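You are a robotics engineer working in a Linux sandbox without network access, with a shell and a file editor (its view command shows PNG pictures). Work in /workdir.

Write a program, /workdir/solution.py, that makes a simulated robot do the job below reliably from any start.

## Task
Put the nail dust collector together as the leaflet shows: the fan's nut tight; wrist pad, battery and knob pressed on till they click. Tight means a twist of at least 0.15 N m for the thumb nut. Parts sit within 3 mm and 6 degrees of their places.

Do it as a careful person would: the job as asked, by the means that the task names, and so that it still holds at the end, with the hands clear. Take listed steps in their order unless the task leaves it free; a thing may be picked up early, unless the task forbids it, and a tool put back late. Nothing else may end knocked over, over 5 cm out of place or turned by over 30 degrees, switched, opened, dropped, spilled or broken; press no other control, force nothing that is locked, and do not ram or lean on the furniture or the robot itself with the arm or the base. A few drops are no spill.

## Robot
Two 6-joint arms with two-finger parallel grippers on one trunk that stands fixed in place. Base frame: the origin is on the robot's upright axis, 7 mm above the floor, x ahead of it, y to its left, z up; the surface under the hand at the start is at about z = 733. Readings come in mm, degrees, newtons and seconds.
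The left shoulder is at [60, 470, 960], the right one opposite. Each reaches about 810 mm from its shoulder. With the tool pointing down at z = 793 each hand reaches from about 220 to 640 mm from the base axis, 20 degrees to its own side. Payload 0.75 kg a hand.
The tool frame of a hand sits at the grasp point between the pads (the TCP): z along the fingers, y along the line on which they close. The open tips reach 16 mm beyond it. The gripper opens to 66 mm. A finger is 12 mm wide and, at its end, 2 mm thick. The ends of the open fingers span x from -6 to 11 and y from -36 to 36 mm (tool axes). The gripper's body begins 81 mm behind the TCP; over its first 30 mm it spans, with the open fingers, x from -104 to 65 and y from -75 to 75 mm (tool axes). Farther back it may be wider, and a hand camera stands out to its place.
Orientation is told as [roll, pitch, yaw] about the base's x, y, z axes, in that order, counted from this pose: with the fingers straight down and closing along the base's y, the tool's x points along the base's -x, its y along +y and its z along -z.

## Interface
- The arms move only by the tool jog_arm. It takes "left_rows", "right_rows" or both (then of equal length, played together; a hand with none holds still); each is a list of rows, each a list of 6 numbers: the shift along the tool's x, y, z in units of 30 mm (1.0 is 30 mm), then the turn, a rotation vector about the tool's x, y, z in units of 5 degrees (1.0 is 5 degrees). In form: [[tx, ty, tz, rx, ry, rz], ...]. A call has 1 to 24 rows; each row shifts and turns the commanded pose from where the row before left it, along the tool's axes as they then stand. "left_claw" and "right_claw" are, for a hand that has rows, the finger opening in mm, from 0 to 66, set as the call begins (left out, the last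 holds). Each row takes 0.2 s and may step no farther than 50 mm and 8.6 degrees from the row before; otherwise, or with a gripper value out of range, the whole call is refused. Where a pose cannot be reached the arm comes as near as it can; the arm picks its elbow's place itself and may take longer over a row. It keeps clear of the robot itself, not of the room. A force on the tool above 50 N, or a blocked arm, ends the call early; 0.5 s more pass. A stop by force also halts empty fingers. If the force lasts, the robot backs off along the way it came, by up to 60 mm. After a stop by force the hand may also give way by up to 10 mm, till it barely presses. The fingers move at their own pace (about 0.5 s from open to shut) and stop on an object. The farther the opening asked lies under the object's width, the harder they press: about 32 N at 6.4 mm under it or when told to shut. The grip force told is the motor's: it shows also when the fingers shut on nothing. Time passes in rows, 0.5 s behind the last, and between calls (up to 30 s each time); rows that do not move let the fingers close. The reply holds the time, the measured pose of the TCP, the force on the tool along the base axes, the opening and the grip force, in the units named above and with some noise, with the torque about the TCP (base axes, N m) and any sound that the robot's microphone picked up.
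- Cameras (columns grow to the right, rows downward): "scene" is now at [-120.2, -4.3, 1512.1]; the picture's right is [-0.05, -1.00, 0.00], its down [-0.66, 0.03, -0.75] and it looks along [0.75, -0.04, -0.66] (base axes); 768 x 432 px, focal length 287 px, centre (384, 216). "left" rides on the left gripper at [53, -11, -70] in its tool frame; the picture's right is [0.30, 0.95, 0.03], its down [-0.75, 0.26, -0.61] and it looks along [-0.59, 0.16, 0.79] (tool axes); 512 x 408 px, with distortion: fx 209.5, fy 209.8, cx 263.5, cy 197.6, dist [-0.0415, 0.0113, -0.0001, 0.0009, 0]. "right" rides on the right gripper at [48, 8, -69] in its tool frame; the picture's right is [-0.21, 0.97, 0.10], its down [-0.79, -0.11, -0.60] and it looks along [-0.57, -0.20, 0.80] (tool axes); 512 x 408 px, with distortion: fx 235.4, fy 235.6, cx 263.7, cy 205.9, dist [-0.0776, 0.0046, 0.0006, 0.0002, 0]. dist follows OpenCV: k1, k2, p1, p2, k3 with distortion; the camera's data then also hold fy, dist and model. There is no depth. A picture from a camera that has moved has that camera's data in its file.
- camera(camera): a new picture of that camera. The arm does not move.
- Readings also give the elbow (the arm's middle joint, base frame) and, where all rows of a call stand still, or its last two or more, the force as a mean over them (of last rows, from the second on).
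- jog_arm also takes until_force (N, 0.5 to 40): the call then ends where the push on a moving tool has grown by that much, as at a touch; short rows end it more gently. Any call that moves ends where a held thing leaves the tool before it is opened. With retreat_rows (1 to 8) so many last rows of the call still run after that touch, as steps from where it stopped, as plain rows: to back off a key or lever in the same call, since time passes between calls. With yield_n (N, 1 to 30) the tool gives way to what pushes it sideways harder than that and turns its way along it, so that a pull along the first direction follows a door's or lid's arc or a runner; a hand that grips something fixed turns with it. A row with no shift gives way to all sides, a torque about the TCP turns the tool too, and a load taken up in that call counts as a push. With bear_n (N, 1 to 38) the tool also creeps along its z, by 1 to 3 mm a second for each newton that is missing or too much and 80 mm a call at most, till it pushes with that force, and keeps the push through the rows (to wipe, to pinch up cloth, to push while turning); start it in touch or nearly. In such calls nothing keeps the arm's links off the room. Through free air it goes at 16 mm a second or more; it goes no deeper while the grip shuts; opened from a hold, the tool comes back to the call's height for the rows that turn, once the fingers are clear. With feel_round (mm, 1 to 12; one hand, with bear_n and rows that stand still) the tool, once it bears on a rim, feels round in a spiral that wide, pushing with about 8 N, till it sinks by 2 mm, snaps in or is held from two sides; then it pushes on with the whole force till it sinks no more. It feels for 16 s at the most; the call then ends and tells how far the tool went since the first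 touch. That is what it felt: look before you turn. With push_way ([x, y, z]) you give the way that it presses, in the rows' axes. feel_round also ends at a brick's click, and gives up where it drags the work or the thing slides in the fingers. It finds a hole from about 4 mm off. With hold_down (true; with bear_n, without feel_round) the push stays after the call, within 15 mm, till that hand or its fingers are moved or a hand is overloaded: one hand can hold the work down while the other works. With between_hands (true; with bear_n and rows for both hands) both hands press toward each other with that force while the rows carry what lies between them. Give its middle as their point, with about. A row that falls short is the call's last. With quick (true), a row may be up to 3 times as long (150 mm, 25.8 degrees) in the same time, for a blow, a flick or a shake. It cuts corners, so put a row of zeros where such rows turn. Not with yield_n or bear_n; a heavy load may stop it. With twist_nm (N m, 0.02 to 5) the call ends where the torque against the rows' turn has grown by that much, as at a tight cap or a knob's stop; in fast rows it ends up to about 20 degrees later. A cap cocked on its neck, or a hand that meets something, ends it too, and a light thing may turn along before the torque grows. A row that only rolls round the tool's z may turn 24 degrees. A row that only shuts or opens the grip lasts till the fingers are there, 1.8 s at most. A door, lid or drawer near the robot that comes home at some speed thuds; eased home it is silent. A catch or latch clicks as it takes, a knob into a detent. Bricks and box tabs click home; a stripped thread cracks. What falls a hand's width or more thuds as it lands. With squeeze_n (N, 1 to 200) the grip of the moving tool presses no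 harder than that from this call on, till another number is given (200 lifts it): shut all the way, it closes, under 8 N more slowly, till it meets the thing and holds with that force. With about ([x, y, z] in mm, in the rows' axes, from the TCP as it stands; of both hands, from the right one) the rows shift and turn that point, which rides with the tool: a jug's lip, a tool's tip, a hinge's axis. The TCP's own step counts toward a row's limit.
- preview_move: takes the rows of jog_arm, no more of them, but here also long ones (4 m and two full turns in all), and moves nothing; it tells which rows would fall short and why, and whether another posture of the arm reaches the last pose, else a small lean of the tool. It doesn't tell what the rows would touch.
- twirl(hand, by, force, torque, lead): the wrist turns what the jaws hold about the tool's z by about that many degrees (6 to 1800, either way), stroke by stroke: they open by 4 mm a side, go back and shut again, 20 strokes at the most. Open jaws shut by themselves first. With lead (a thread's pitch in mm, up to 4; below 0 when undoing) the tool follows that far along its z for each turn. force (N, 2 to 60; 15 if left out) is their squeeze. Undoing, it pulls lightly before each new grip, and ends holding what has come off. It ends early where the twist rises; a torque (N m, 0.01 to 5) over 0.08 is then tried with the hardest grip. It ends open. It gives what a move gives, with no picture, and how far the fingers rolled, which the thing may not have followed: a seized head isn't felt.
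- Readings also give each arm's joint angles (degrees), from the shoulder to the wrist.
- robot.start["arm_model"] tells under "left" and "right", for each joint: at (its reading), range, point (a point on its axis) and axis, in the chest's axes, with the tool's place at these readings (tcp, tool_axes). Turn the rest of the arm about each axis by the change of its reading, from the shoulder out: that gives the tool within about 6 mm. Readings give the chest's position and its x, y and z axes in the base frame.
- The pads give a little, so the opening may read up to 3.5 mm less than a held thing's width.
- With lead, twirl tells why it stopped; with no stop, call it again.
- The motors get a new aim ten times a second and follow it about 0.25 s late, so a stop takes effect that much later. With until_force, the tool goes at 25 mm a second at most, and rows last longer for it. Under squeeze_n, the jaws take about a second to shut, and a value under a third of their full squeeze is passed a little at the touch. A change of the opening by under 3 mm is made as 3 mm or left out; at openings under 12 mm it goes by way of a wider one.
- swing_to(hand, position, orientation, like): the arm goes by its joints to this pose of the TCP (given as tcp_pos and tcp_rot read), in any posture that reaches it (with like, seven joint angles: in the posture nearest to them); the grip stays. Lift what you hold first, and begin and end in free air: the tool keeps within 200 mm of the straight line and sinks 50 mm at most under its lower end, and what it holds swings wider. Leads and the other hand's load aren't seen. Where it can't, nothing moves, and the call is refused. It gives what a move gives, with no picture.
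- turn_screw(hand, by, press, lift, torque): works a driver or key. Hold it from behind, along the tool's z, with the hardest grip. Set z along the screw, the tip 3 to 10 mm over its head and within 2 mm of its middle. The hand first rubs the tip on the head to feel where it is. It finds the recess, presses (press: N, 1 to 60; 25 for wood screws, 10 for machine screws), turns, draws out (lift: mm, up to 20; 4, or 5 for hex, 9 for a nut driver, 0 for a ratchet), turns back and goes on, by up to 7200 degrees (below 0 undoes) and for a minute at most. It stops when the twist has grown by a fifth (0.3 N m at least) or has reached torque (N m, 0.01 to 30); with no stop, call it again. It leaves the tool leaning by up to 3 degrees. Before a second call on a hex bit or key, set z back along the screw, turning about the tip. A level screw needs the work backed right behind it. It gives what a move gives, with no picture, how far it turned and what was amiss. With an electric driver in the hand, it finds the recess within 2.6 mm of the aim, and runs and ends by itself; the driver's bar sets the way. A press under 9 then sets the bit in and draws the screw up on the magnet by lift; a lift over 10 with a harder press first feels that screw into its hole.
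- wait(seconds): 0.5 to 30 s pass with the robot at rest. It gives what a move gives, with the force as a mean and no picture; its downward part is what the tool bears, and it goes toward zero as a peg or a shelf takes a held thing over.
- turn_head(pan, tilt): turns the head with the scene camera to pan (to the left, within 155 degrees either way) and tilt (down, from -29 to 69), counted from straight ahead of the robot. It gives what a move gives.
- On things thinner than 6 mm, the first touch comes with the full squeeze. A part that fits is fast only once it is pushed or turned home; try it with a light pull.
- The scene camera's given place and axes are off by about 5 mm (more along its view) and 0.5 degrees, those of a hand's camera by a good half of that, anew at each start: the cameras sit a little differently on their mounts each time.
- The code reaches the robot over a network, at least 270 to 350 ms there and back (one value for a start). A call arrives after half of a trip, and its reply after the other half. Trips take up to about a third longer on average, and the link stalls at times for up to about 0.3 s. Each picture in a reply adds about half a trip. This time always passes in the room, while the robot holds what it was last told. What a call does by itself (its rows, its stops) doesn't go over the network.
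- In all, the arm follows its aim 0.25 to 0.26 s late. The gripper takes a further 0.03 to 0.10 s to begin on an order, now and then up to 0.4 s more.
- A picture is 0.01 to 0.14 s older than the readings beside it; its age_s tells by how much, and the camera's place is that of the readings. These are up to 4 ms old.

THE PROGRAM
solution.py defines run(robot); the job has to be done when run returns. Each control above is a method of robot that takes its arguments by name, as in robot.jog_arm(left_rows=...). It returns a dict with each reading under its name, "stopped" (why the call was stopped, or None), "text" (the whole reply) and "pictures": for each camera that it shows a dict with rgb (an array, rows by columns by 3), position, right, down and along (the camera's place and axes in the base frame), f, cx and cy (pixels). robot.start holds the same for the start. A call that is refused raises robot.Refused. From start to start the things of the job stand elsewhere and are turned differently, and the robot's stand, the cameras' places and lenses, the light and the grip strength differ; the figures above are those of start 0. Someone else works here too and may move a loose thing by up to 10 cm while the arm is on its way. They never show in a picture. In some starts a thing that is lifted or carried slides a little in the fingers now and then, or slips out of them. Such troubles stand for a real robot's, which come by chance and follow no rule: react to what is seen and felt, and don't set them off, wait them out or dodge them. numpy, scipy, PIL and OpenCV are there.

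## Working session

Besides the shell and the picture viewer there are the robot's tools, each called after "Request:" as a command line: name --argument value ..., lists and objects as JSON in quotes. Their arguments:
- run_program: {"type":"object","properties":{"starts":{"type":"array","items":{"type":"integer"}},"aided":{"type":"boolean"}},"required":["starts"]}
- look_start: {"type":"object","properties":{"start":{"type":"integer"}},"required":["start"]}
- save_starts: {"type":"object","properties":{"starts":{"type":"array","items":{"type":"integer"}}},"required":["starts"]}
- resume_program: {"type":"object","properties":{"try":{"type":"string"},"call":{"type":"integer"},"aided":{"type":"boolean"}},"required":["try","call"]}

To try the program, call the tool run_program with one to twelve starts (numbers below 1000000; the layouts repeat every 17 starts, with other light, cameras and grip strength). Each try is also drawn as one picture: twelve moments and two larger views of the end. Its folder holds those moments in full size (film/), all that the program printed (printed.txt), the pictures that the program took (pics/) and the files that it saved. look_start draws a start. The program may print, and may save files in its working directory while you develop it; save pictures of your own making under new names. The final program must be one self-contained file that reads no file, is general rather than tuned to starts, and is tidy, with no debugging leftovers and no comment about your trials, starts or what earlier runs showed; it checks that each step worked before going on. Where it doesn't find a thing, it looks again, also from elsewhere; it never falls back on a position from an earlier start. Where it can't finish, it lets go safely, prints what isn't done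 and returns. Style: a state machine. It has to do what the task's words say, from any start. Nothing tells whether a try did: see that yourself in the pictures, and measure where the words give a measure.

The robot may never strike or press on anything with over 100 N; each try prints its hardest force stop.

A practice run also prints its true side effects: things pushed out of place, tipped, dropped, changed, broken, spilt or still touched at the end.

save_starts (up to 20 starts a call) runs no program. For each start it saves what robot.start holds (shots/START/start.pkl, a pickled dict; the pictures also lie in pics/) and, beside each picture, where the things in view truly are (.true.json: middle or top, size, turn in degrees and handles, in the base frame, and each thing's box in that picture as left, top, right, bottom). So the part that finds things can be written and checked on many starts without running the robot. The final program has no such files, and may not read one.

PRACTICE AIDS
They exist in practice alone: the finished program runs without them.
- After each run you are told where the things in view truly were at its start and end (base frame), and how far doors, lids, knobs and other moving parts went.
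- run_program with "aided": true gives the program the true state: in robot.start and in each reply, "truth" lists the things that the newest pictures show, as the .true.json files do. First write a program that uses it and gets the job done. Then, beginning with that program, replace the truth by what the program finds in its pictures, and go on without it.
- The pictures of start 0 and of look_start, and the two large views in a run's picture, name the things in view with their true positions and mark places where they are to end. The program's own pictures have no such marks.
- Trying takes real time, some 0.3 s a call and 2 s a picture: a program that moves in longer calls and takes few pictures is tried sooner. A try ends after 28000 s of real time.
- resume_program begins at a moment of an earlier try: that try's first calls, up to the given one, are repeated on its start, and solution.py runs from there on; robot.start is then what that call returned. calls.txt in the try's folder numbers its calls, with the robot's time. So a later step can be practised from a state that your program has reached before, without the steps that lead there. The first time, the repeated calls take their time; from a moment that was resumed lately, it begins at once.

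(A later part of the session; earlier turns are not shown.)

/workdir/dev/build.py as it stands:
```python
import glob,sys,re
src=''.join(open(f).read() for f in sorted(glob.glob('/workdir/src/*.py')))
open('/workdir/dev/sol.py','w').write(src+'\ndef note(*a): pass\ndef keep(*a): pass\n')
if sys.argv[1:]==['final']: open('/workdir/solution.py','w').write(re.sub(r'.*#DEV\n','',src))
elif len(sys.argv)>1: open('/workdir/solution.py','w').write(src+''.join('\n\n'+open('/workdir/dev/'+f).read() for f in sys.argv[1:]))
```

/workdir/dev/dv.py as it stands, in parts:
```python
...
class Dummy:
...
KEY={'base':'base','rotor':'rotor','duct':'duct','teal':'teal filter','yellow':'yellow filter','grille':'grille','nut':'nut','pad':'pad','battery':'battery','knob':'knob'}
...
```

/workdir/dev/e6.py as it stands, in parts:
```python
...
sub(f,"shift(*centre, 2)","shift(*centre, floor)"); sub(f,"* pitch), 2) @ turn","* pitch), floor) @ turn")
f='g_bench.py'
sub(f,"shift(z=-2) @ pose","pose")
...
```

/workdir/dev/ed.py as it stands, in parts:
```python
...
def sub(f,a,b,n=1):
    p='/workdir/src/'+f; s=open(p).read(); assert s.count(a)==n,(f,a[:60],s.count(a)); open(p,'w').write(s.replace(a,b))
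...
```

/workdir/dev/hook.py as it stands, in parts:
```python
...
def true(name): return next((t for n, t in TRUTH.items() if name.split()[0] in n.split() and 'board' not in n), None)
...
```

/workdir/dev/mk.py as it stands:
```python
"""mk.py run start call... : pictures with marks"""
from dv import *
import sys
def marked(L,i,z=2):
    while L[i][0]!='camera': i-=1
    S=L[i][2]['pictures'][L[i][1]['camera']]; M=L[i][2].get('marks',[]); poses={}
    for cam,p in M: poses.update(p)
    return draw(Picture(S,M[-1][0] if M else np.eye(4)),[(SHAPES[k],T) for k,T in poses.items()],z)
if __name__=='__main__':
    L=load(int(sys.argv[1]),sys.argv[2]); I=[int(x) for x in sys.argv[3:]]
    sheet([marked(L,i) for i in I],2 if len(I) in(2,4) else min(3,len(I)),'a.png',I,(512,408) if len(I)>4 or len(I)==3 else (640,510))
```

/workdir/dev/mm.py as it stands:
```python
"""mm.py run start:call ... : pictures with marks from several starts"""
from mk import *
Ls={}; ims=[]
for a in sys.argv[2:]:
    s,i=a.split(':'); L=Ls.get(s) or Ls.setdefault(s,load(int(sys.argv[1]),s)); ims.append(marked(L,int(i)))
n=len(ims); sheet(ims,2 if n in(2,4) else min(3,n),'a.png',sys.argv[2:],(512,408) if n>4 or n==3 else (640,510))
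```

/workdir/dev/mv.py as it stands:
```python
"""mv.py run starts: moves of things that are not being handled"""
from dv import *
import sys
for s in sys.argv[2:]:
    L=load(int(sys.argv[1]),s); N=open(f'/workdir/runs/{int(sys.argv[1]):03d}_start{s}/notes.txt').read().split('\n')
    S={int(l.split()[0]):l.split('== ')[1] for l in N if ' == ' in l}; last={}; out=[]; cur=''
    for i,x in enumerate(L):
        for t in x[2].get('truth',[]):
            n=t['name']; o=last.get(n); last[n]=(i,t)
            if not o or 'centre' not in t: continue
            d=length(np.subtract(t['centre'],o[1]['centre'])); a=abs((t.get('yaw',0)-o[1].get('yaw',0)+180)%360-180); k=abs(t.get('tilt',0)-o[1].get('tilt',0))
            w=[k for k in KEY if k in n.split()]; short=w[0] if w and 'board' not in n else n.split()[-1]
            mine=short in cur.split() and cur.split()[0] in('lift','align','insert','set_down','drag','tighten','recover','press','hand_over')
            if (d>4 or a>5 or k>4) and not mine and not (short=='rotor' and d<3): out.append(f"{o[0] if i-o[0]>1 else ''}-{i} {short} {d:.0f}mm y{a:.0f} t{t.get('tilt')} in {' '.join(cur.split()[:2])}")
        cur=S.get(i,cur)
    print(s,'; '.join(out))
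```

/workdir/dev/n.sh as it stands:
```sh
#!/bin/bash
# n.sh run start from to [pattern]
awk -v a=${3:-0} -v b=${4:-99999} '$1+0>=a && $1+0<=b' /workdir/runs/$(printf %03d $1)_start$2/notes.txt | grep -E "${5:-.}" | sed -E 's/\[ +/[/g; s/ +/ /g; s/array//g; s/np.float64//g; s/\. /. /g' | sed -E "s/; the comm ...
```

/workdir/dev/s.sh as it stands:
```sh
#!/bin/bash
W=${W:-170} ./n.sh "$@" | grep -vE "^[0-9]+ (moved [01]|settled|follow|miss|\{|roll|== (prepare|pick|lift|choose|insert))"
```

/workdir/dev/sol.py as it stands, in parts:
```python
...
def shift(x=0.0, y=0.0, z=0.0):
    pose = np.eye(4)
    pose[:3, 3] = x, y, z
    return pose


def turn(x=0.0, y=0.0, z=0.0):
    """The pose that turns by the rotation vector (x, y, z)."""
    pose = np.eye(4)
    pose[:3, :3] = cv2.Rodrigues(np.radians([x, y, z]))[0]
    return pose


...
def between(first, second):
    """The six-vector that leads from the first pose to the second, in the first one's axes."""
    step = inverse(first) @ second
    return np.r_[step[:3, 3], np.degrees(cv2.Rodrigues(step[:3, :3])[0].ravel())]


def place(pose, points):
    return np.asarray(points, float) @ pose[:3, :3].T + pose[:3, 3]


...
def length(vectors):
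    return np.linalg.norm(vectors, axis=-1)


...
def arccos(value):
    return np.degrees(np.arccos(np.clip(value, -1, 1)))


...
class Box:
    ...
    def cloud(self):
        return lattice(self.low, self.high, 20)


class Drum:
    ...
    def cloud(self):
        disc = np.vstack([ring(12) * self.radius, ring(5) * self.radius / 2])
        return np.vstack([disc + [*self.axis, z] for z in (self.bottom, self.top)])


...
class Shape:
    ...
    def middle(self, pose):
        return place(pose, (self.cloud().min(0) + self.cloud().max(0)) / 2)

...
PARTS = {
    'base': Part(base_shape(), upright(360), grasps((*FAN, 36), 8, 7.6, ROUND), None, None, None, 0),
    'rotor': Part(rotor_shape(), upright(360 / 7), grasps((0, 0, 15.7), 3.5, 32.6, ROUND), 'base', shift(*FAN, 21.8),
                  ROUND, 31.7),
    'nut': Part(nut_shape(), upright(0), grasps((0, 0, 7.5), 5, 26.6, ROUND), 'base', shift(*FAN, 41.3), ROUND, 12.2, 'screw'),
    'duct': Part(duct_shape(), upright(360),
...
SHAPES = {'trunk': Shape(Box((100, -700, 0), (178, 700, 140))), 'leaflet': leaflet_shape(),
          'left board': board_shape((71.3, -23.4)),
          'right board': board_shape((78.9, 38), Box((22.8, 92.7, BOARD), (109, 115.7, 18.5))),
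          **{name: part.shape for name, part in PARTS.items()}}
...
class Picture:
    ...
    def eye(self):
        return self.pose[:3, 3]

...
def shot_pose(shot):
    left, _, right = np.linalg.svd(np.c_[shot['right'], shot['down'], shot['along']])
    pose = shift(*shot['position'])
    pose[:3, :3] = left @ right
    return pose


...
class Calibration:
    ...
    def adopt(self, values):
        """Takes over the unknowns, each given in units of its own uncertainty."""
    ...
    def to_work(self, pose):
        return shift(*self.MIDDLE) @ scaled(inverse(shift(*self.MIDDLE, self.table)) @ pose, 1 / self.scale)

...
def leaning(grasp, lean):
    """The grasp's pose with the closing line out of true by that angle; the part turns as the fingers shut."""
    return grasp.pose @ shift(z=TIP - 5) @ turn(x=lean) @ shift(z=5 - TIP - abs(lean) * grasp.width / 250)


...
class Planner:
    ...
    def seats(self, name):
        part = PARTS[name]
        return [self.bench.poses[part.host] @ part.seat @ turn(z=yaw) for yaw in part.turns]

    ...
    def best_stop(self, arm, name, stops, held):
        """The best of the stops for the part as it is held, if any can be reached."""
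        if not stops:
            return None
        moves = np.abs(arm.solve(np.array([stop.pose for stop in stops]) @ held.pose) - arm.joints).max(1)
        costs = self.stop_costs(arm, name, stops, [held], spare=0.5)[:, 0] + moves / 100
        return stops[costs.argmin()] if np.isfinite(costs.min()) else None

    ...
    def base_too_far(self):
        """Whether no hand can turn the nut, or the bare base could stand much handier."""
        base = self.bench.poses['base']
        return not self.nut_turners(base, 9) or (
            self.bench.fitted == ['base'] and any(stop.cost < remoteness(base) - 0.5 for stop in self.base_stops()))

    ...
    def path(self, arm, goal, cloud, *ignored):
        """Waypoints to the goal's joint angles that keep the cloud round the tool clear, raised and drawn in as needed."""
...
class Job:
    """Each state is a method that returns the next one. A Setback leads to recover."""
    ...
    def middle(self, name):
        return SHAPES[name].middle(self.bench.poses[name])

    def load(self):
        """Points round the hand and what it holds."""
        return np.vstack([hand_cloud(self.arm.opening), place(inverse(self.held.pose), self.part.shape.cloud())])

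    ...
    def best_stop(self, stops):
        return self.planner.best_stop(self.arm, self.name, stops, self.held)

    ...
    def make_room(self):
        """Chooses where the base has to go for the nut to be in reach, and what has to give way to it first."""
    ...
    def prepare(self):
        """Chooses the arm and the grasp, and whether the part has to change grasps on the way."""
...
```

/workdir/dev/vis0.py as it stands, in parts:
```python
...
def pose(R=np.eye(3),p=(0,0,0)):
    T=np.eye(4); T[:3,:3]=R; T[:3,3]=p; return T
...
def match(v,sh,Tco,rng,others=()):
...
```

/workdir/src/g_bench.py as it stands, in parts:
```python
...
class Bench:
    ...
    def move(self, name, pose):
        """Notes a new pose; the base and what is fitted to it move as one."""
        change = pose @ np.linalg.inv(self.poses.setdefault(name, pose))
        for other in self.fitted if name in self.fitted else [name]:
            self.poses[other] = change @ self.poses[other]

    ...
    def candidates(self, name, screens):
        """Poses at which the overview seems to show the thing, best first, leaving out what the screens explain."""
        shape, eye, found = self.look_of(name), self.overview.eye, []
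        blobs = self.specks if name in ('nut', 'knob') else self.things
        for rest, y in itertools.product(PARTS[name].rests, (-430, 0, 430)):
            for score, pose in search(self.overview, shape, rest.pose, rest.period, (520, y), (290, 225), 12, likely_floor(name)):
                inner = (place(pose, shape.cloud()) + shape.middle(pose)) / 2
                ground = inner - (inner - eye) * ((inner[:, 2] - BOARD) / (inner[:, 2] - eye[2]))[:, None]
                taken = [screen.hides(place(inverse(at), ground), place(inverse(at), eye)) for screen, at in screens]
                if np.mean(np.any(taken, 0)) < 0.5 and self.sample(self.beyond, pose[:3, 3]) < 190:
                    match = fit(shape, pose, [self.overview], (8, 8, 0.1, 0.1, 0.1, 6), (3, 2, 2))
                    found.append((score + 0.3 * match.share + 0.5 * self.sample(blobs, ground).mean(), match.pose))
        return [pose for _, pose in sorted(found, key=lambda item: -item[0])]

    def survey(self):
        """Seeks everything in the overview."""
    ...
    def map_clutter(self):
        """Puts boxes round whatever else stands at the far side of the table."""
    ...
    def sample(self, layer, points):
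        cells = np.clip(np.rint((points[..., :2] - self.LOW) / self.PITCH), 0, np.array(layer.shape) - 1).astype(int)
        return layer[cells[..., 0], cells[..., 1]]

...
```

View /workdir/pics/a.png

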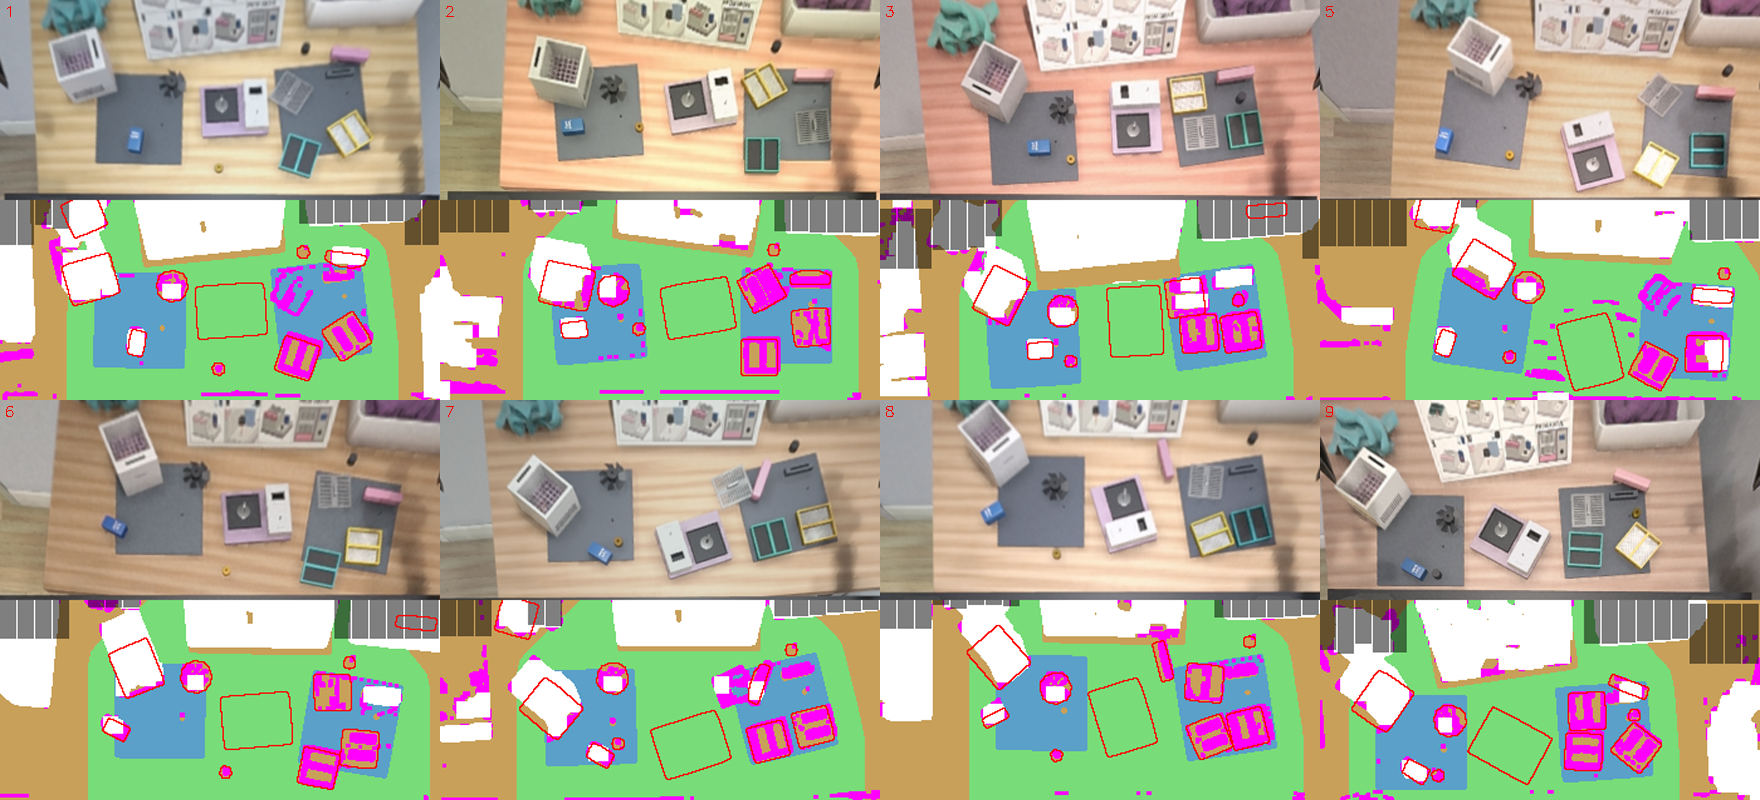

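```bash
cd /workdir/dev && cat > p.py <<'EOF'
from ed import *
sub('g_bench.py','''                    found.append((score + 0.3 * match.share + 0.5 * self.sample(blobs, ground).mean(), match.pose))
''','''                    outlying = max(pose[0, 3] - self.poses['leaflet'][0, 3] + 80, 0) / 250 + self.sample(self.beyond, pose[:3, 3]) / 600
                    found.append((score + 0.3 * (match.share + self.sample(blobs, ground).mean()) - outlying, match.pose))
''')
EOF
python p.py && python build.py && (timeout 560 python ov.py 32 1 2 3 5 > o1 & timeout 560 python ov.py 32 6 7 8 9 > o2; wait; cat o1 o2)
cat > reach.py <<'EOF'
from dv import *
import json,sys,time,os
def things(s):
    out={}
    for f in sorted(glob.glob(f'/workdir/shots/{s}/pics/*.true.json')):
        t=json.load(open(f)); t=t.get('things',t) if isinstance(t,dict) else t
        for x in t:
            for k in KEY:
                if k in x['name'].split() and 'board' not in x['name'] and 'towel' not in x['name']: out[KEY[k]]=x
    return out
def cached(s):
    f=f'/workdir/dev/lay{s}.pkl'
    if not os.path.exists(f):
        D=[d for d in sorted(glob.glob('/workdir/runs/*')) if int(d.split('start')[1])%17==s and int(d.split('/')[-1][:3]) in(4,9,17,18,24,32)]; T=things(s)
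        if D:
            L=pickle.load(open(D[-1]+'/log.pkl','rb')); o=[x[2] for x in L if x[0]=='camera' and x[1]['camera']=='scene'][0]; st=L[0][2]
            T.update({KEY[k]:x for x in o['truth'] for k in KEY if k in x['name'].split() and 'board' not in x['name'] and 'towel' not in x['name']})
        else: o=st=pickle.load(open(f'/workdir/shots/{s}/start.pkl','rb'))
        pickle.dump((st,o['pictures']['scene'],T),open(f,'wb'))
    return pickle.load(open(f,'rb'))
def setup(s):
    r=Dummy(); r.start,shot,T=cached(s); job=Job(r); c=job.calibration; b=job.bench
    v=np.zeros(38); v[0]=(T['base']['foot_top_z'][0]-735)/12; v[1]=(T['base']['size'][0]/208-1)/.03; c.adopt(v)
    b.overview=Picture(shot,c.to_work(shot_pose(shot))); b.survey(); err=[]
    for n,t in T.items():
        rest=PARTS[n].rests[1 if n=='pad' and t['tilt']>45 and len(PARTS[n].rests)>1 else 0].pose
        cl=place(rest,SHAPES[n].cloud()); mid=(cl.max(0)+cl.min(0))/2
        P=c.to_work(shift(*t['centre']))@turn(z=t['yaw'])@shift(*-mid)@rest
        if n not in b.poses or length(SHAPES[n].middle(P)-SHAPES[n].middle(b.poses[n]))>30: err.append(n)
        b.poses[n]=P
    b.fitted.append('base'); job.err=err; b.map_clutter(); job.to_do.pop()
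    for a in job.arms: a.joints=a.aim=a.home
    return job
def play(job):
    out=[]; b=job.bench
    for _ in range(20):
        if not job.to_do: break
        job.stops=None; job.name=job.to_do[0]
        try:
            if 'nut' in job.to_do and job.planner.base_too_far(): job.make_room()
            job.prepare(); p=job.plan; job.arm,job.held=p.arm,p.grasp; n=job.name
            for k in range(4):
                t0=arccos(-(b.poses[n]@leaning(p.grasp,p.lean))[2,2]); st=job.best_stop(job.stops); pose=st.pose
                out.append(f"{n[:4]}{dict(seat='',table='*',air='^')[st.kind]}:{p.arm.side[0]}{p.cost:.0f}"+(f"/{t0:.0f}>{arccos(-(pose@p.grasp.pose)[2,2]):.0f}" if t0>25 or n=='battery' or st.kind=='air' else '')+(f"L{p.lean}" if abs(p.lean)>7 else '')+(f"w{p.grasp.width}" if p.grasp.width in(4,34) else ''))
                b.move(n,pose)
                if st.kind!='air': break
                p=st.taker; job.arm,job.held=p.arm,p.grasp
            if st.kind=='seat':
                b.fitted.append(n); job.to_do.remove(n)
        except Setback as e:
            out.append(f'{job.name}:FAIL'); n=job.to_do.pop(0); b.move(n,job.planner.seats(n)[0]); b.fitted.append(n)
    return ' '.join(out)
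if __name__=='__main__':
    for s in map(int,sys.argv[1:]):
        t=time.time(); job=setup(s); r=play(job); print(s,job.err,between(np.eye(4),job.bench.poses['base'])[[0,1,5]].round(),r,round(time.time()-t),flush=True)
EOF
cat all.sh; export OMP_NUM_THREADS=1; (timeout 400 python reach.py 0 1 2 3 4 5 6 7 > o1 2>&1 & timeout 400 python reach.py 8 9 10 11 12 13 14 15 16 > o2 2>&1; wait; cat o1 o2)
```

```text
1 32: 126: 287: 420: 479: 6.1
2 34: 43: 6.3
3 35: 249:pad237 368: 487: 606: 6.6
5 32: 108:gril408,nut200,pad491,knob716 6.2
6 34: 244: 368:pad35 482: 5.7
7 31: 206: 252:duct47 349: 442: 493:knob68 7.4
8 32: 220: 349: 434:pad59 534: 6.2
9 31: 91: 6.8
export OMP_NUM_THREADS=1; (python $1 0 1 2 3 4 5 6 7 8 > o1 2>&1 & python $1 9 10 11 12 13 14 15 16 > o2 2>&1; wait); cat o1 o2
Traceback (most recent call last):
  File "/workdir/dev/reach.py", line 55, in <module>
    t=time.time(); job=setup(s); r=play(job); print(s,job.err,between(np.eye(4),job.bench.poses['base'])[[0,1,5]].round(),r,round(time.time()-t),flush=True)
                       ~~~~~^^^
  File "/workdir/dev/reach.py", line 31, in setup
    b.fitted.append('base'); job.err=err; b.map_clutter(); job.to_do.pop()
                                          ~~~~~~~~~~~~~^^
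  File "/workdir/dev/sol.py", line 1144, in map_clutter
    unknown = opened(self.bulky & ~np.any([self.footprint(name, True) for name in self.poses], 0), 5)
                                           ~~~~~~~~~~~~~~^^^^^^^^^^^^
  File "/workdir/dev/sol.py", line 1157, in footprint
    points, eye = place(self.poses[name], SHAPES[name].cloud()), self.overview.eye
                                          ~~~~~~^^^^^^
KeyError: 'clutter'
Traceback (most recent call last):
  File "/workdir/dev/reach.py", line 55, in <module>
    t=time.time(); job=setup(s); r=play(job); print(s,job.err,between(np.eye(4),job.bench.poses['base'])[[0,1,5]].round(),r,round(time.time()-t),flush=True)
                       ~~~~~^^^
  File "/workdir/dev/reach.py", line 31, in setup
    b.fitted.append('base'); job.err=err; b.map_clutter(); job.to_do.pop()
                                          ~~~~~~~~~~~~~^^
  File "/workdir/dev/sol.py", line 1144, in map_clutter
    unknown = opened(self.bulky & ~np.any([self.footprint(name, True) for name in self.poses], 0), 5)
                                           ~~~~~~~~~~~~~~^^^^^^^^^^^^
  File "/workdir/dev/sol.py", line 1157, in footprint
    points, eye = place(self.poses[name], SHAPES[name].cloud()), self.overview.eye
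                                          ~~~~~~^^^^^^
KeyError: 'clutter'
```

```bash
cd /workdir/dev && sed -i "s/job.err=err; b.map_clutter()/job.err=err; del b.poses['clutter']; b.map_clutter()/" reach.py && timeout 570 bash all.sh reach.py
```

```text
0 [] [ 331.  -15. -175.] base*:l6/40>40 roto:l2 nut:l2 duct:l1 teal:r2 yell:r2 gril:r5/30>30w34 pad:r5 batt*:l11/40>50 batt:l2/0>0 knob*:r13/40>40 knob:r2 37
1 [] [368. -21. -75.] nut*:r2 base*:l7 roto:l2 nut:r2 duct:l1 teal:r2 yell:r2 gril:r2 pad:r4 batt^:l17/20>85 batt:r13/55>10 knob:r4/30>30 22
2 [] [ 360. -110.  -66.] base*:r5 roto:l2 nut:l3 duct:l3 teal:r2 yell:r2 gril:r1 pad:r2 batt*:l11/30>60 batt:r2/0>0 knob:r3/30>30 23
3 ['pad'] [349. -62.  -1.] base*:r2 roto:l2 nut:l3 duct:l2 teal:r2 yell:r2 gril:r1 pad:r2 batt*:l13/40>50 batt:l3/20>20 knob:r2 25
Traceback (most recent call last):
  File "/workdir/dev/reach.py", line 55, in <module>
    t=time.time(); job=setup(s); r=play(job); print(s,job.err,between(np.eye(4),job.bench.poses['base'])[[0,1,5]].round(),r,round(time.time()-t),flush=True)
                       ~~~~~^^^
  File "/workdir/dev/reach.py", line 22, in setup
    r=Dummy(); r.start,shot,T=cached(s); job=Job(r); c=job.calibration; b=job.bench
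                              ~~~~~~^^^
  File "/workdir/dev/reach.py", line 16, in cached
    L=pickle.load(open(D[-1]+'/log.pkl','rb')); o=[x[2] for x in L if x[0]=='camera' and x[1]['camera']=='scene'][0]; st=L[0][2]
                  ~~~~^^^^^^^^^^^^^^^^^^^^^^^
FileNotFoundError: [Errno 2] No such file or directory: '/workdir/runs/009_start21/log.pkl'
9 [] [ 371.   96. -118.] roto:l1 nut:r5/40>40 duct:l1 teal:r4/40>40 yell:r4/30>30 gril:r4/30>30 pad:r5/40>40 batt*:l11/40>50 batt:l2/10>10 knob:l2 25
10 [] [501. -66.  86.] roto*:l10 roto:r2 nut*:l10 nut:r2 duct:l5/40>40 teal:r2 yell:r2 gril:r2 pad:r8L14 batt*:l12/30>60 batt:l2/20>20 knob*:r12 knob:l4/30>30 63
11 [] [ 438.  -80. -174.] roto:l5/40>40 nut:r3 duct:l8/33>30L14 teal:r2 yell:r2 gril:r5/30>30w34 pad:r3 batt*:l11/20>70 batt:r1/0>0 knob:r4/30>30 23
Traceback (most recent call last):
  File "/workdir/dev/reach.py", line 55, in <module>
    t=time.time(); job=setup(s); r=play(job); print(s,job.err,between(np.eye(4),job.bench.poses['base'])[[0,1,5]].round(),r,round(time.time()-t),flush=True)
                       ~~~~~^^^
  File "/workdir/dev/reach.py", line 22, in setup
    r=Dummy(); r.start,shot,T=cached(s); job=Job(r); c=job.calibration; b=job.bench
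                              ~~~~~~^^^
  File "/workdir/dev/reach.py", line 16, in cached
    L=pickle.load(open(D[-1]+'/log.pkl','rb')); o=[x[2] for x in L if x[0]=='camera' and x[1]['camera']=='scene'][0]; st=L[0][2]
                  ~~~~^^^^^^^^^^^^^^^^^^^^^^^
FileNotFoundError: [Errno 2] No such file or directory: '/workdir/runs/009_start29/log.pkl'
```

```bash
cd /workdir/dev && sed -i "s/in(4,9,17,18,24,32)\]/in(4,9,17,18,24,32) and os.path.exists(d+'\/log.pkl')]/" reach.py && export OMP_NUM_THREADS=1; (timeout 400 python reach.py 4 5 6 7 8 > o1 2>&1 & timeout 400 python reach.py 12 13 14 15 16 > o2 2>&1; wait; cat o1 o2 | tail -20); python build.py hook.py; python -c "import sol"
```

```text
4 [] [327.   9.  97.] base*:r4 roto:r3 nut:l2 duct:l1 teal:r2 yell:l2 gril:r11/42>40L-14w34 pad^:r22/40>56 pad:l15/80>20 batt*:r12/20>70 batt:r1/10>10 knob:l3 44
5 [] [ 347. -164.   15.] roto:l5/40>40 nut:r4 duct*:l14 duct:l4/40>40 teal:r2 yell:r2 gril:r1 pad:r2 batt^:l16/20>85 batt:r14/55>10 knob:r2 22
6 [] [ 449. -122.  -86.] roto:l4/40>40 nut:r2 duct:l2/30>30 teal:r2 yell:r2 gril:r2 pad:r3 batt*:l11/40>50 batt:r2/10>10 knob:r2 22
7 [] [ 365. -103.  108.] roto:l4/30>30 nut:l5/40>40 duct:l4/40>40 teal:r1 yell:r1 gril:r2 pad:r2 batt*:l11/40>50 batt:l2/10>10 knob:r3 23
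8 [] [ 380.  -99. -165.] base*:r6 roto:l4/30>30 nut:l4/30>30 duct:l4/40>40 teal:r2 yell:r2 gril:r2 pad:r3 batt*:l12/30>60 batt:r1/0>0 knob:r3/30>30 23
12 [] [546. -40. -85.] base:FAIL base:FAIL duct:l3/30>30 teal*:r16/30>30 teal:l6/50>50 yell*:r16/30>30 yell:l5/50>50 gril:r7/40>40w34 pad:r4/30>30 battery:FAIL knob:r6/40>40 22
13 ['pad'] [381. -37. 175.] nut*:l2 base*:r8 roto:l2 nut:l3 duct:l1 teal:r2 yell:r2 gril:r2 pad:r4 batt^:l16/20>85 batt:r13/64>0 knob:r2 25
14 [] [ 357. -100.  -69.] base*:r4 roto:l2 nut:r3 duct:l1 teal:r2 yell:r2 gril:r2 pad:r2 batt*:l13/30>60 batt:r2/10>10 knob:r2 23
15 [] [ 349.  -52. -173.] base*:r4 roto:l2 nut:l3 duct:l1 teal:r2 yell:r2 gril:r2 pad:r3 batt^:l16/20>85 batt:r13/64>0 knob:r2 24
16 [] [419. -74. 175.] roto:l5/40>40 nut:r2 duct:l3/30>30 teal:r2 yell:r2 gril:r2 pad:r3 batt*:l11/40>50 batt:r1/10>10 knob:l2 22
```

Request:
run_program --starts '[4,12,13,10]' --aided true

```text
start 4: the program ran to its end; ended at 1332 s after 505 calls; force stops 0; side effects: none; picture: runs/033_start4/film.png
truly, at the start (base frame, mm): dust collector base middle [421.0, 33.0, 766.0], turned 107.0 degrees; black fan rotor middle [640.0, -331.0, 755.0], turned -89.0 degrees; white fan duct middle [485.0, 457.0, 784.0], turned -76.0 degrees; teal carbon filter middle [390.0, -204.0, 752.0], turned -109.0 degrees; yellow pleated filter middle [437.0, 262.0, 753.0], turned 101.0 degrees; metal grille middle [627.0, -80.0, 751.0], turned 86.0 degrees; thumb nut middle [363.0, 153.0, 746.0], turned -176.0 degrees; pink wrist pad middle [710.0, -266.0, 758.0], turned -12.0 degrees; blue battery pack middle [490.0, -272.0, 757.0], turned -30.0 degrees; black speed knob middle [633.0, 258.0, 754.0], turned 179.0 degrees; filter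 board middle [483.0, 336.0, 749.0], turned -72.0 degrees
truly, at the end (base frame, mm): dust collector base middle [363.0, -3.0, 766.0], turned 94.0 degrees; white fan duct middle [366.0, -40.0, 795.0], turned 94.0 degrees; yellow pleated filter middle [354.0, -41.0, 822.0], turned 94.0 degrees; metal grille middle [627.0, -80.0, 751.0], turned 86.0 degrees; pink wrist pad middle [710.0, -266.0, 758.0], turned -12.0 degrees; blue battery pack middle [490.0, -272.0, 757.0], turned -30.0 degrees; black speed knob middle [633.0, 258.0, 754.0], turned 179.0 degrees; filter board middle [483.0, 336.0, 749.0], turned -72.0 degrees; duct board middle [558.0, -257.0, 747.0], turned -89.0 degrees
grille: no grasp reaches it
grille: no grasp reaches it
grille: no grasp reaches it
grille: no grasp reaches it
grille: no grasp reaches it
grille: no grasp reaches it
grille: no grasp reaches it
grille: no grasp reaches it
grille: no grasp reaches it
grille: no grasp reaches it
grille: no grasp reaches it
grille: no grasp reaches it
grille: no grasp reaches it
grille: no grasp reaches it
Not done: grille, pad, battery, knob

start 12: the program ran to its end; ended at 1972 s after 767 calls; force stops 1, the hardest at 64 N; side effects: none; picture: runs/033_start12/film.png
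truly, at the start (base frame, mm): dust collector base middle [546.0, -40.0, 770.0], turned -85.0 degrees; black fan rotor middle [639.0, 132.0, 759.0], turned 35.0 degrees; white fan duct middle [642.0, 370.0, 788.0], turned -41.0 degrees; teal carbon filter middle [367.0, -254.0, 757.0], turned 66.0 degrees; yellow pleated filter middle [411.0, -455.0, 757.0], turned -175.0 degrees; metal grille middle [569.0, -263.0, 757.0], turned -21.0 degrees; thumb nut middle [378.0, -19.0, 750.0], turned -64.0 degrees; pink wrist pad middle [588.0, -436.0, 765.0], turned -104.0 degrees; blue battery pack middle [505.0, 327.0, 761.0], turned 91.0 degrees; black speed knob middle [731.0, -353.0, 752.0], turned -31.0 degrees; duct board middle [551.0, 233.0, 751.0], turned -90.0 degrees; filter board middle [523.0, -363.0, 753.0], turned -83.0 degrees
truly, at the end (base frame, mm): dust collector base middle [359.0, -62.0, 770.0], turned -64.0 degrees; white fan duct middle [342.0, -28.0, 799.0], turned -64.0 degrees; teal carbon filter middle [357.0, -21.0, 828.0], turned 117.0 degrees; yellow pleated filter middle [411.0, -455.0, 757.0], turned -175.0 degrees; metal grille middle [569.0, -263.0, 757.0], turned -21.0 degrees; pink wrist pad middle [588.0, -436.0, 765.0], turned -104.0 degrees; blue battery pack middle [505.0, 327.0, 761.0], turned 91.0 degrees; black speed knob middle [731.0, -353.0, 752.0], turned -31.0 degrees; filter board middle [523.0, -363.0, 753.0], turned -83.0 degrees; duct board middle [551.0, 233.0, 751.0], turned -90.0 degrees
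nut: it is not where it was
nut: stopped in row 1 (right hand): the force on the tool passed its limit at 64 N (the readings are from after the stop); the commanded pose is now the measured one
teal filter: stopped in row 7 (right hand): the held thing left the tool; the commanded pose is now the measured one
teal filter: not found
teal filter: no grasp reaches it
teal filter: no grasp reaches it
teal filter: no grasp reaches it
teal filter: no grasp reaches it
teal filter: no grasp reaches it
teal filter: no grasp reaches it
teal filter: no grasp reaches it
teal filter: no grasp reaches it
teal filter: no grasp reaches it
teal filter: no grasp reaches it
teal filter: not found
teal filter: no grasp reaches it
Not done: teal filter, yellow filter, grille, pad, battery, knob

start 13: the program ran to its end; ended at 1690 s after 679 calls; force stops 0; side effects: none; picture: runs/033_start13/film.png
truly, at the start (base frame, mm): dust collector base middle [416.0, -9.0, 769.0], turned 179.0 degrees; black fan rotor middle [539.0, 185.0, 758.0], turned 82.0 degrees; white fan duct middle [462.0, 372.0, 787.0], turned -76.0 degrees; teal carbon filter middle [387.0, -208.0, 756.0], turned 84.0 degrees; yellow pleated filter middle [401.0, -375.0, 756.0], turned 89.0 degrees; metal grille middle [529.0, -226.0, 756.0], turned 96.0 degrees; thumb nut middle [267.0, 64.0, 749.0], turned -80.0 degrees; pink wrist pad middle [520.0, -387.0, 765.0], turned -139.0 degrees; blue battery pack middle [309.0, 349.0, 760.0], turned 123.0 degrees; black speed knob middle [607.0, -313.0, 755.0], turned 115.0 degrees; duct board middle [408.0, 269.0, 749.0], turned -86.0 degrees; filter board middle [453.0, -291.0, 751.0], turned -88.0 degrees; leaflet middle [713.0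, -16.0, 875.0], turned -86.0 degrees
truly, at the end (base frame, mm): dust collector base middle [338.0, -18.0, 769.0], turned 165.0 degrees; white fan duct middle [377.0, -28.0, 799.0], turned 165.0 degrees; teal carbon filter middle [374.0, -40.0, 811.0], turned 165.0 degrees; yellow pleated filter middle [379.0, -34.0, 847.0], turned 166.0 degrees; metal grille middle [529.0, -226.0, 756.0], turned 96.0 degrees; pink wrist pad middle [520.0, -387.0, 765.0], turned -139.0 degrees; blue battery pack middle [309.0, 349.0, 760.0], turned 123.0 degrees; black speed knob middle [607.0, -313.0, 755.0], turned 115.0 degrees; duct board middle [408.0, 269.0, 749.0], turned -86.0 degrees; filter board middle [453.0, -291.0, 751.0], turned -88.0 degrees
nut: it is not on the shaft
yellow filter: stopped in row 6 (right hand): the held thing left the tool; the commanded pose is now the measured one
yellow filter: it is not where it was
yellow filter: it is not where it was
yellow filter: it is not where it was
yellow filter: it is not where it was
yellow filter: it is not where it was
yellow filter: it is not where it was
yellow filter: it is not where it was
yellow filter: it is not where it was
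yellow filter: it is not where it was
yellow filter: it is not where it was
yellow filter: no grasp reaches it
yellow filter: no grasp reaches it
yellow filter: no grasp reaches it
Not done: yellow filter, grille, pad, battery, knob

start 10: the program ran to its end; ended at 1404 s after 585 calls; force stops 0; side effects: none; picture: runs/033_start10/film.png
truly, at the start (base frame, mm): dust collector base middle [500.0, -65.0, 765.0], turned 86.0 degrees; black fan rotor middle [572.0, 149.0, 754.0], turned 71.0 degrees; white fan duct middle [561.0, 340.0, 783.0], turned 131.0 degrees; teal carbon filter middle [468.0, -423.0, 752.0], turned 8.0 degrees; yellow pleated filter middle [387.0, -298.0, 752.0], turned 102.0 degrees; metal grille middle [569.0, -249.0, 752.0], turned 10.0 degrees; thumb nut middle [475.0, 138.0, 751.0], turned -101.0 degrees; pink wrist pad middle [677.0, -404.0, 760.0], turned -68.0 degrees; blue battery pack middle [400.0, 267.0, 756.0], turned -83.0 degrees; black speed knob middle [593.0, -421.0, 753.0], turned -51.0 degrees; duct board middle [517.0, 214.0, 746.0], turned -88.0 degrees
truly, at the end (base frame, mm): dust collector base middle [365.0, -69.0, 765.0], turned 52.0 degrees; white fan duct middle [342.0, -99.0, 794.0], turned 52.0 degrees; yellow pleated filter middle [333.0, -92.0, 820.0], turned -128.0 degrees; metal grille middle [333.0, -92.0, 836.0], turned 52.0 degrees; pink wrist pad middle [387.0, -133.0, 837.0], turned -127.0 degrees; blue battery pack middle [377.0, 3.0, 790.0], turned 51.0 degrees; black speed knob middle [431.0, -38.0, 787.0], turned -2.0 degrees; filter board middle [522.0, -336.0, 748.0], turned -78.0 degrees; duct board middle [517.0, 214.0, 746.0], turned -88.0 degrees
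battery: it does not click
The collector is assembled.
```

```bash
cd /workdir/dev && ./n.sh 33 12 0 9999 "SETBACK|== find" | head -14; ./n.sh 33 13 0 9999 "SETBACK|== find" | head -14;  ./n.sh 33 10 0 9999 "SETBACK|== find";  ./n.sh 33 4 0 9999 "SETBACK|== find" | head -10; python mv.py 33 4 12 13 10
```

```text
37 == find nut left
47 SETBACK it is not where it was
53 == find nut right
75 SETBACK stopped in row 1 (right hand): the force on the tool passed its limit at 64 N (the readings are from after the stop)
95 == find base right
117 == find rotor left
159 == find nut left
272 == find duct right
309 == find teal filter left
331 SETBACK stopped in row 7 (right hand): the held thing left the tool
335 == find teal filter right
414 SETBACK not found
418 == find teal filter left
431 SETBACK no grasp reaches it
33 == find nut left
56 == find base left
77 == find rotor right
123 == find nut left
168 SETBACK it is not on the shaft
266 == find duct right
309 == find teal filter left
348 == find yellow filter right
370 SETBACK stopped in row 6 (right hand): the held thing left the tool
375 == find yellow filter right
407 SETBACK it is not where it was
412 == find yellow filter right
419 SETBACK it is not where it was
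424 == find yellow filter right
35 == find base left
57 == find rotor right
111 == find nut left
251 == find duct right
288 == find teal filter left
329 == find yellow filter right
378 == find grille right
413 == find pad right
454 == find battery right
480 == find battery left
536 SETBACK it does not click
545 == find knob left
33 == find base right
54 == find rotor right
99 == find nut right
223 == find duct right
264 == find teal filter left
307 == find yellow filter right
352 == find grille left
357 SETBACK no grasp reaches it
363 == find grille left
368 SETBACK no grasp reaches it
4 -85 base 5mm y0 t0 in insert rotor; -136 rotor 5mm y2 t0 in insert nut
12 -45 nut 75mm y7 t0 in pick nut; -67 nut 8mm y7 t0 in pick nut; -144 base 5mm y0 t0 in insert rotor; -191 base 11mm y2 t0 in insert nut; -191 rotor 10mm y2 t0 in insert nut; -253 base 8mm y10 t0 in tighten nut; -253 teal 1mm y6 t0 in tighten nut
13 
10 -426 pad 5mm y5 t15 in pick pad
```

```bash
cd /workdir/dev && ./n.sh 33 12 37 78 | grep -v "near"; ./s.sh 33 12 318 345 | grep -v near; ./s.sh 33 13 362 407 | grep -v near
```

```text
37 follow [0.91, 0.91, 0.53, 0.57] [0 0.1 0 0 0 -0.3]
37 == make_room base left
37 base goal [363.6 -50.4 0 0.1 0 -65.5] 10.23 ['nut']
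37 == find nut left
39 recognise nut 0.85 66 66 [382.1 -17.8 -2.5 0 0 0 ] moved 5.81
41 track nut 0.91 0.93 67 all 0.87 133 [0.1 0.2 0.4 0 0 0 ]
41 == prepare nut left
41 plan 2.02 right tilt 10.00 lean 0 at [-4.2 -2.4 18.8]
41 == pick nut left
47 track nut 0.10 0.12 60 all 0.13 60 [-1.1 -0.2 0 0 0 0 ]
47 SETBACK it is not where it was
47 == recover nut right
50 == choose nut right
53 follow [0.91, 0.91, 0.54, 0.57] [0 0.1 0 0 0 -0.3]
53 == make_room nut right
53 base goal [363.6 -50.4 0 0.1 0 -65.5] 10.23 ['nut']
53 == find nut right
55 recognise nut 0.77 64 64 [440.4 -65.3 -2.2 0 0 0 ] moved 5.10
57 track nut 0.94 0.95 64 all 0.84 128 [-0.1 0.1 0.8 0 0 0 ]
57 == prepare nut right
57 plan 1.99 right tilt 10.00 lean 0 at [-4.7 -1.3 18.8]
57 == pick nut right
61 track nut 0.68 0.70 60 all 0.76 188 [-0.1 0 0.1 0 0 0 ]
61 miss [1. -1.4 -23.9 0.3 0.2 -0.4]
63 moved 001111 [0.8 -0.8 -0.9 1.1 -1.1 0.1]
64 moved 000101 [0.8 -0.8 -0.8 1. -1.2 0 ]
65 moved 000101 [0.7 -0.8 -0.7 1.3 -0.8 0.3]
65 settled 3 [0.7 -0.8 -0.7 1.3 -0.8 0.3]
66 track nut 0.77 0.79 63 all 0.69 187 [-0.2 -0.2 0.8 -0.3 -0.3 -0.1]
66 miss [0.2 1.2 1.6 1.5 0.9 -0.1]
67 == lift nut right
69 hold (6, -6) 0.46 0.68 37 [0.1 -1.2 0 -6.3 6.4 -0.1] w 24.10
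69 {'name': 'thumb nut', 'centre': [437.0, -73.0, 798.0], 'size': [27.0, 27.0, 13.0], 'yaw': -50.0, 'tilt': 0, 'foot_top_z': [792.0, 805.0]}
69 == carry nut right
69 == set_down nut right
69 set down [315. -360 0 0 0 -80.]
69 path 15 15 35 -1.36
71 hold kept 0.54 0.54 37 [0.1 -0.3 0.3 0 0 0 ] w 24.10
73 moved 111111 [1.6 1. -0.4 0.4 -0.4 0 ]
73 settled 1 [1.6 1. -0.4 0.4 -0.4 0 ]
74 {'name': 'thumb nut', 'centre': [312.0, -358.0, 752.0], 'size': [27.0, 27.0, 13.0], 'yaw': -132.0, 'tilt': 10, 'foot_top_z': [743.0, 761.0]}
75 SETBACK stopped in row 1 (right hand): the force on the tool passed its limit at 64 N (the readings are from after the stop)
75 == recover nut right
77 path 15 15 35 -1.77
319 track teal filter 0.82 0.82 218 all 0.75 479 [-0.2 0.1 -0.6 0 0.1 0 ]
322 track teal filter 0.75 0.75 205 all 0.71 684 [-0.1 0.1 -0.3 0 0 -0.1]
325 hold kept 0.78 0.78 160 [0 0 0 0 0 0.1] w 6.50
325 == carry teal filter right
325 == align teal filter right
326 view [-119.2 -118.2 109.8]
327 hold kept 0.81 0.81 160 [0 0 0 0 0 0.] w 6.50
327 track base 0.84 0.83 289 all 0.85 289 [0.3 -1.6 0.1 0 0 0.6]
327 host duct 0.91 159 [-0.4 -0.1 0 0 0 -0.3]
330 hold kept 0.80 0.80 160 [0 0 0 0 0 -0.] w 6.50
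330 track base 0.65 0.66 121 all 0.48 490 [-0.1 1.2 -0.1 0 0 -0.2]
330 host duct 0.45 308 [-0.1 0 0 0 0 0 ]
331 SETBACK stopped in row 7 (right hand): the held thing left the tool
331 == recover teal filter right
335 == find teal filter right
337 recognise teal filter 0.00 0 264 [371.5 -254.4 6.8 0 0 73. ] moved 296.74
339 recognise teal filter 0.00 0 252 [371.5 -254.4 6.8 0 0 73. ] moved 296.74
341 recognise teal filter 0.24 211 250 [615.8 -425.2 2.8 2.6 -2.4 100.9] moved 298.09
343 recognise teal filter 0.28 247 247 [616.5 -425.3 4.4 4.1 4. 93.3] moved 298.74
345 recognise teal filter 0.30 280 280 [362.7 -31.5 7.9 0.2 0.4 116.9] moved 28.26
363 hold kept 0.92 0.92 153 [-0.3 0 -0.1 0 0 -0.1] w 6.70
363 == carry yellow filter right
363 == align yellow filter right
364 view [-70 -67.5 61.8]
365 hold kept 0.83 0.83 153 [0 0 -0.1 0 0 0 ] w 6.70
365 track base 0.75 0.74 347 all 0.74 347 [0.5 0.6 -0.2 0 0 -0.1]
365 host duct 0.70 195 [-0.1 0.2 -0.1 0 0 0.1]
368 hold (0, 0) 0.54 0.70 154 [1.2 -0.3 -1.9 3. 0.1 0.1] w 6.70
368 track base 0.97 0.97 70 all 0.61 201 [-0.7 -0.2 0 0 0 0.1]
368 host duct 0.67 147 [0 0.1 0 0 0 0 ]
370 SETBACK stopped in row 6 (right hand): the held thing left the tool
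370 == recover yellow filter right
375 == find yellow filter right
377 recognise yellow filter 0.41 280 280 [534.8 -215.7 6.7 0 0 -173.1] moved 32.56
379 track yellow filter 0.48 0.48 263 all 0.30 543 [0.7 -1.4 -2.9 -1.5 -3.4 0.6]
381 recognise yellow filter 0.48 263 270 [534.4 -214.2 5.3 -5.8 1.4 -172.6] moved 33.00
383 track yellow filter 0.44 0.43 270 all 0.35 534 [0 1.2 0.2 2.2 -0.5 -1.2]
385 recognise yellow filter 0.45 177 254 [534.1 -211.8 1.4 0 0 -172.9] moved 194.60
387 track yellow filter 0.38 0.39 265 all 0.39 445 [-2.5 -0.6 -6. 5.2 -0.2 -0.2]
389 recognise yellow filter 0.47 240 252 [516.3 -468.9 3.1 0.9 3.2 92.5] moved 149.01
391 track yellow filter 0.27 0.31 252 all 0.36 492 [0.5 -1.4 -2. -2.6 -1.4 0 ]
393 recognise yellow filter 0.53 135 135 [511.4 -486.1 15.3 -3.8 9.8 88.1] moved 500.41
395 track yellow filter 0.24 0.26 248 all 0.28 383 [0.5 -1.4 1.6 -1.8 0 2.3]
398 recognise yellow filter 0.00 0 158 [511.4 -486.1 15.3 -3.8 9.8 88.1] moved 743.72
400 recognise yellow filter 0.44 252 254 [459.5 -40.5 1.5 2.7 1.6 165.8] moved 127.09
402 track yellow filter hidden 0
402 plan 5.02 right tilt 2.15 lean -7 at [-3. 0 24.3]
407 track yellow filter 0.41 0.41 37 all 0.41 37 [-0.5 0.9 0.2 0.2 0.3 0 ]
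407 SETBACK it is not where it was
407 == recover yellow filter right
```

```bash
cd /workdir/dev && cat > t1.py <<'EOF'
from dv import *
for s,a,b,n in ((12,73,77,'nut'),(12,329,336,'teal'),(13,366,376,'yellow')):
    L=load(33,s)
    for i in range(a,b):
        o=L[i][2]; t=[t for t in o.get('truth',[]) if n in t['name']]
        print(s,i,L[i][0],{k:(len(v) if 'rows' in k else v) for k,v in L[i][1].items() if k not in('position','orientation','like')},o.get('right_tcp_pos'),o.get('right_wrist_force'),o.get('right_grip_width'),[(x['centre'],x['tilt']) for x in t],o['text'].partition('heard')[2][:60])
EOF
python t1.py; python mm.py 33 12:71 12:330 12:345 13:368 13:398 4:357
```

```text
12 73 jog_arm {'right_rows': 6} [317.6, -359.3, 767.9] [0.1, -0.2, 0.6] 24.1 [([315.0, -356.0, 756.0], 9)] 
12 74 jog_arm {'right_rows': 3} [315.4, -360.5, 763.3] [-3.4, 0.6, 10.7] 24.1 [([312.0, -358.0, 752.0], 10)] 
12 75 jog_arm {'right_rows': 5, 'right_claw': 50.6} [306.5, -363.7, 765.3] [-0.8, 0.4, 1.1] 41.4 [([309.0, -359.0, 750.0], 0)] 
12 76 swing_to {'hand': 'right'} [306.5, -363.4, 765.3] [-1.2, -1.7, -0.1] 41.4 [([309.0, -359.0, 750.0], 0)] 
12 329 jog_arm {'right_rows': 6} [354.7, -29.1, 886.7] [1.4, 2.2, 1.8] 6.5 [([353.0, -24.0, 868.0], 0)] 
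12 330 camera {'camera': 'right'} None None None [([353.0, -24.0, 868.0], 0)] 
12 331 jog_arm {'right_rows': 7} [356.5, -25.5, 886.7] [1.8, 1.6, 0.9] 0.0 [([357.0, -21.0, 828.0], 20)] 
12 332 swing_to {'hand': 'right'} [356.6, -25.4, 886.7] [-1.3, -2.7, -1.3] 0.0 [([357.0, -21.0, 828.0], 20)] 
12 333 jog_arm {'right_rows': 16} [356.6, -25.2, 935.8] [-0.6, -1.0, -2.3] 0.0 [([357.0, -21.0, 828.0], 20)] 
12 334 jog_arm {'right_rows': 23, 'right_claw': 66.0} [300.7, -451.1, 1048.7] [3.4, 0.3, 0.5] 65.9 [([357.0, -21.0, 828.0], 20)] 
12 335 camera {'camera': 'scene'} None None None [([357.0, -21.0, 828.0], 20)] 
13 366 jog_arm {'right_rows': 10} [373.3, -44.6, 897.8] [-3.2, -5.9, -0.6] 6.7 [([373.0, -39.0, 877.0], 0)] 
13 367 jog_arm {'right_rows': 5} [373.5, -47.1, 884.1] [0.2, 0.5, 1.7] 6.7 [([373.0, -42.0, 863.0], 0)] 
13 368 camera {'camera': 'right'} None None None [([373.0, -42.0, 863.0], 0)] 
13 369 jog_arm {'right_rows': 6} [375.4, -45.7, 886.0] [3.6, 5.8, 0.1] 6.7 [([377.0, -38.0, 866.0], 6)] 
13 370 jog_arm {'right_rows': 6} [377.9, -43.4, 872.3] [-1.4, -1.8, -0.2] 0.0 [([379.0, -34.0, 847.0], 0)] 
13 371 swing_to {'hand': 'right'} [377.9, -43.4, 872.3] [-2.3, -2.5, -0.5] 0.0 [([379.0, -34.0, 847.0], 0)] 
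13 372 jog_arm {'right_rows': 16} [378.0, -42.8, 923.6] [0.5, -0.1, -3.6] 0.0 [([379.0, -34.0, 847.0], 0)] 
13 373 jog_arm {'right_rows': 24, 'right_claw': 66.0} [299.9, -449.0, 1048.1] [3.6, 1.1, 0.6] 65.9 [([379.0, -34.0, 847.0], 0)] 
13 374 jog_arm {'right_rows': 2, 'right_claw': 66.0} [299.0, -449.7, 1048.0] [2.9, 0.8, 0.9] 65.9 [([379.0, -34.0, 847.0], 0)] 
13 375 camera {'camera': 'scene'} None None None [([379.0, -34.0, 847.0], 0)] 
```

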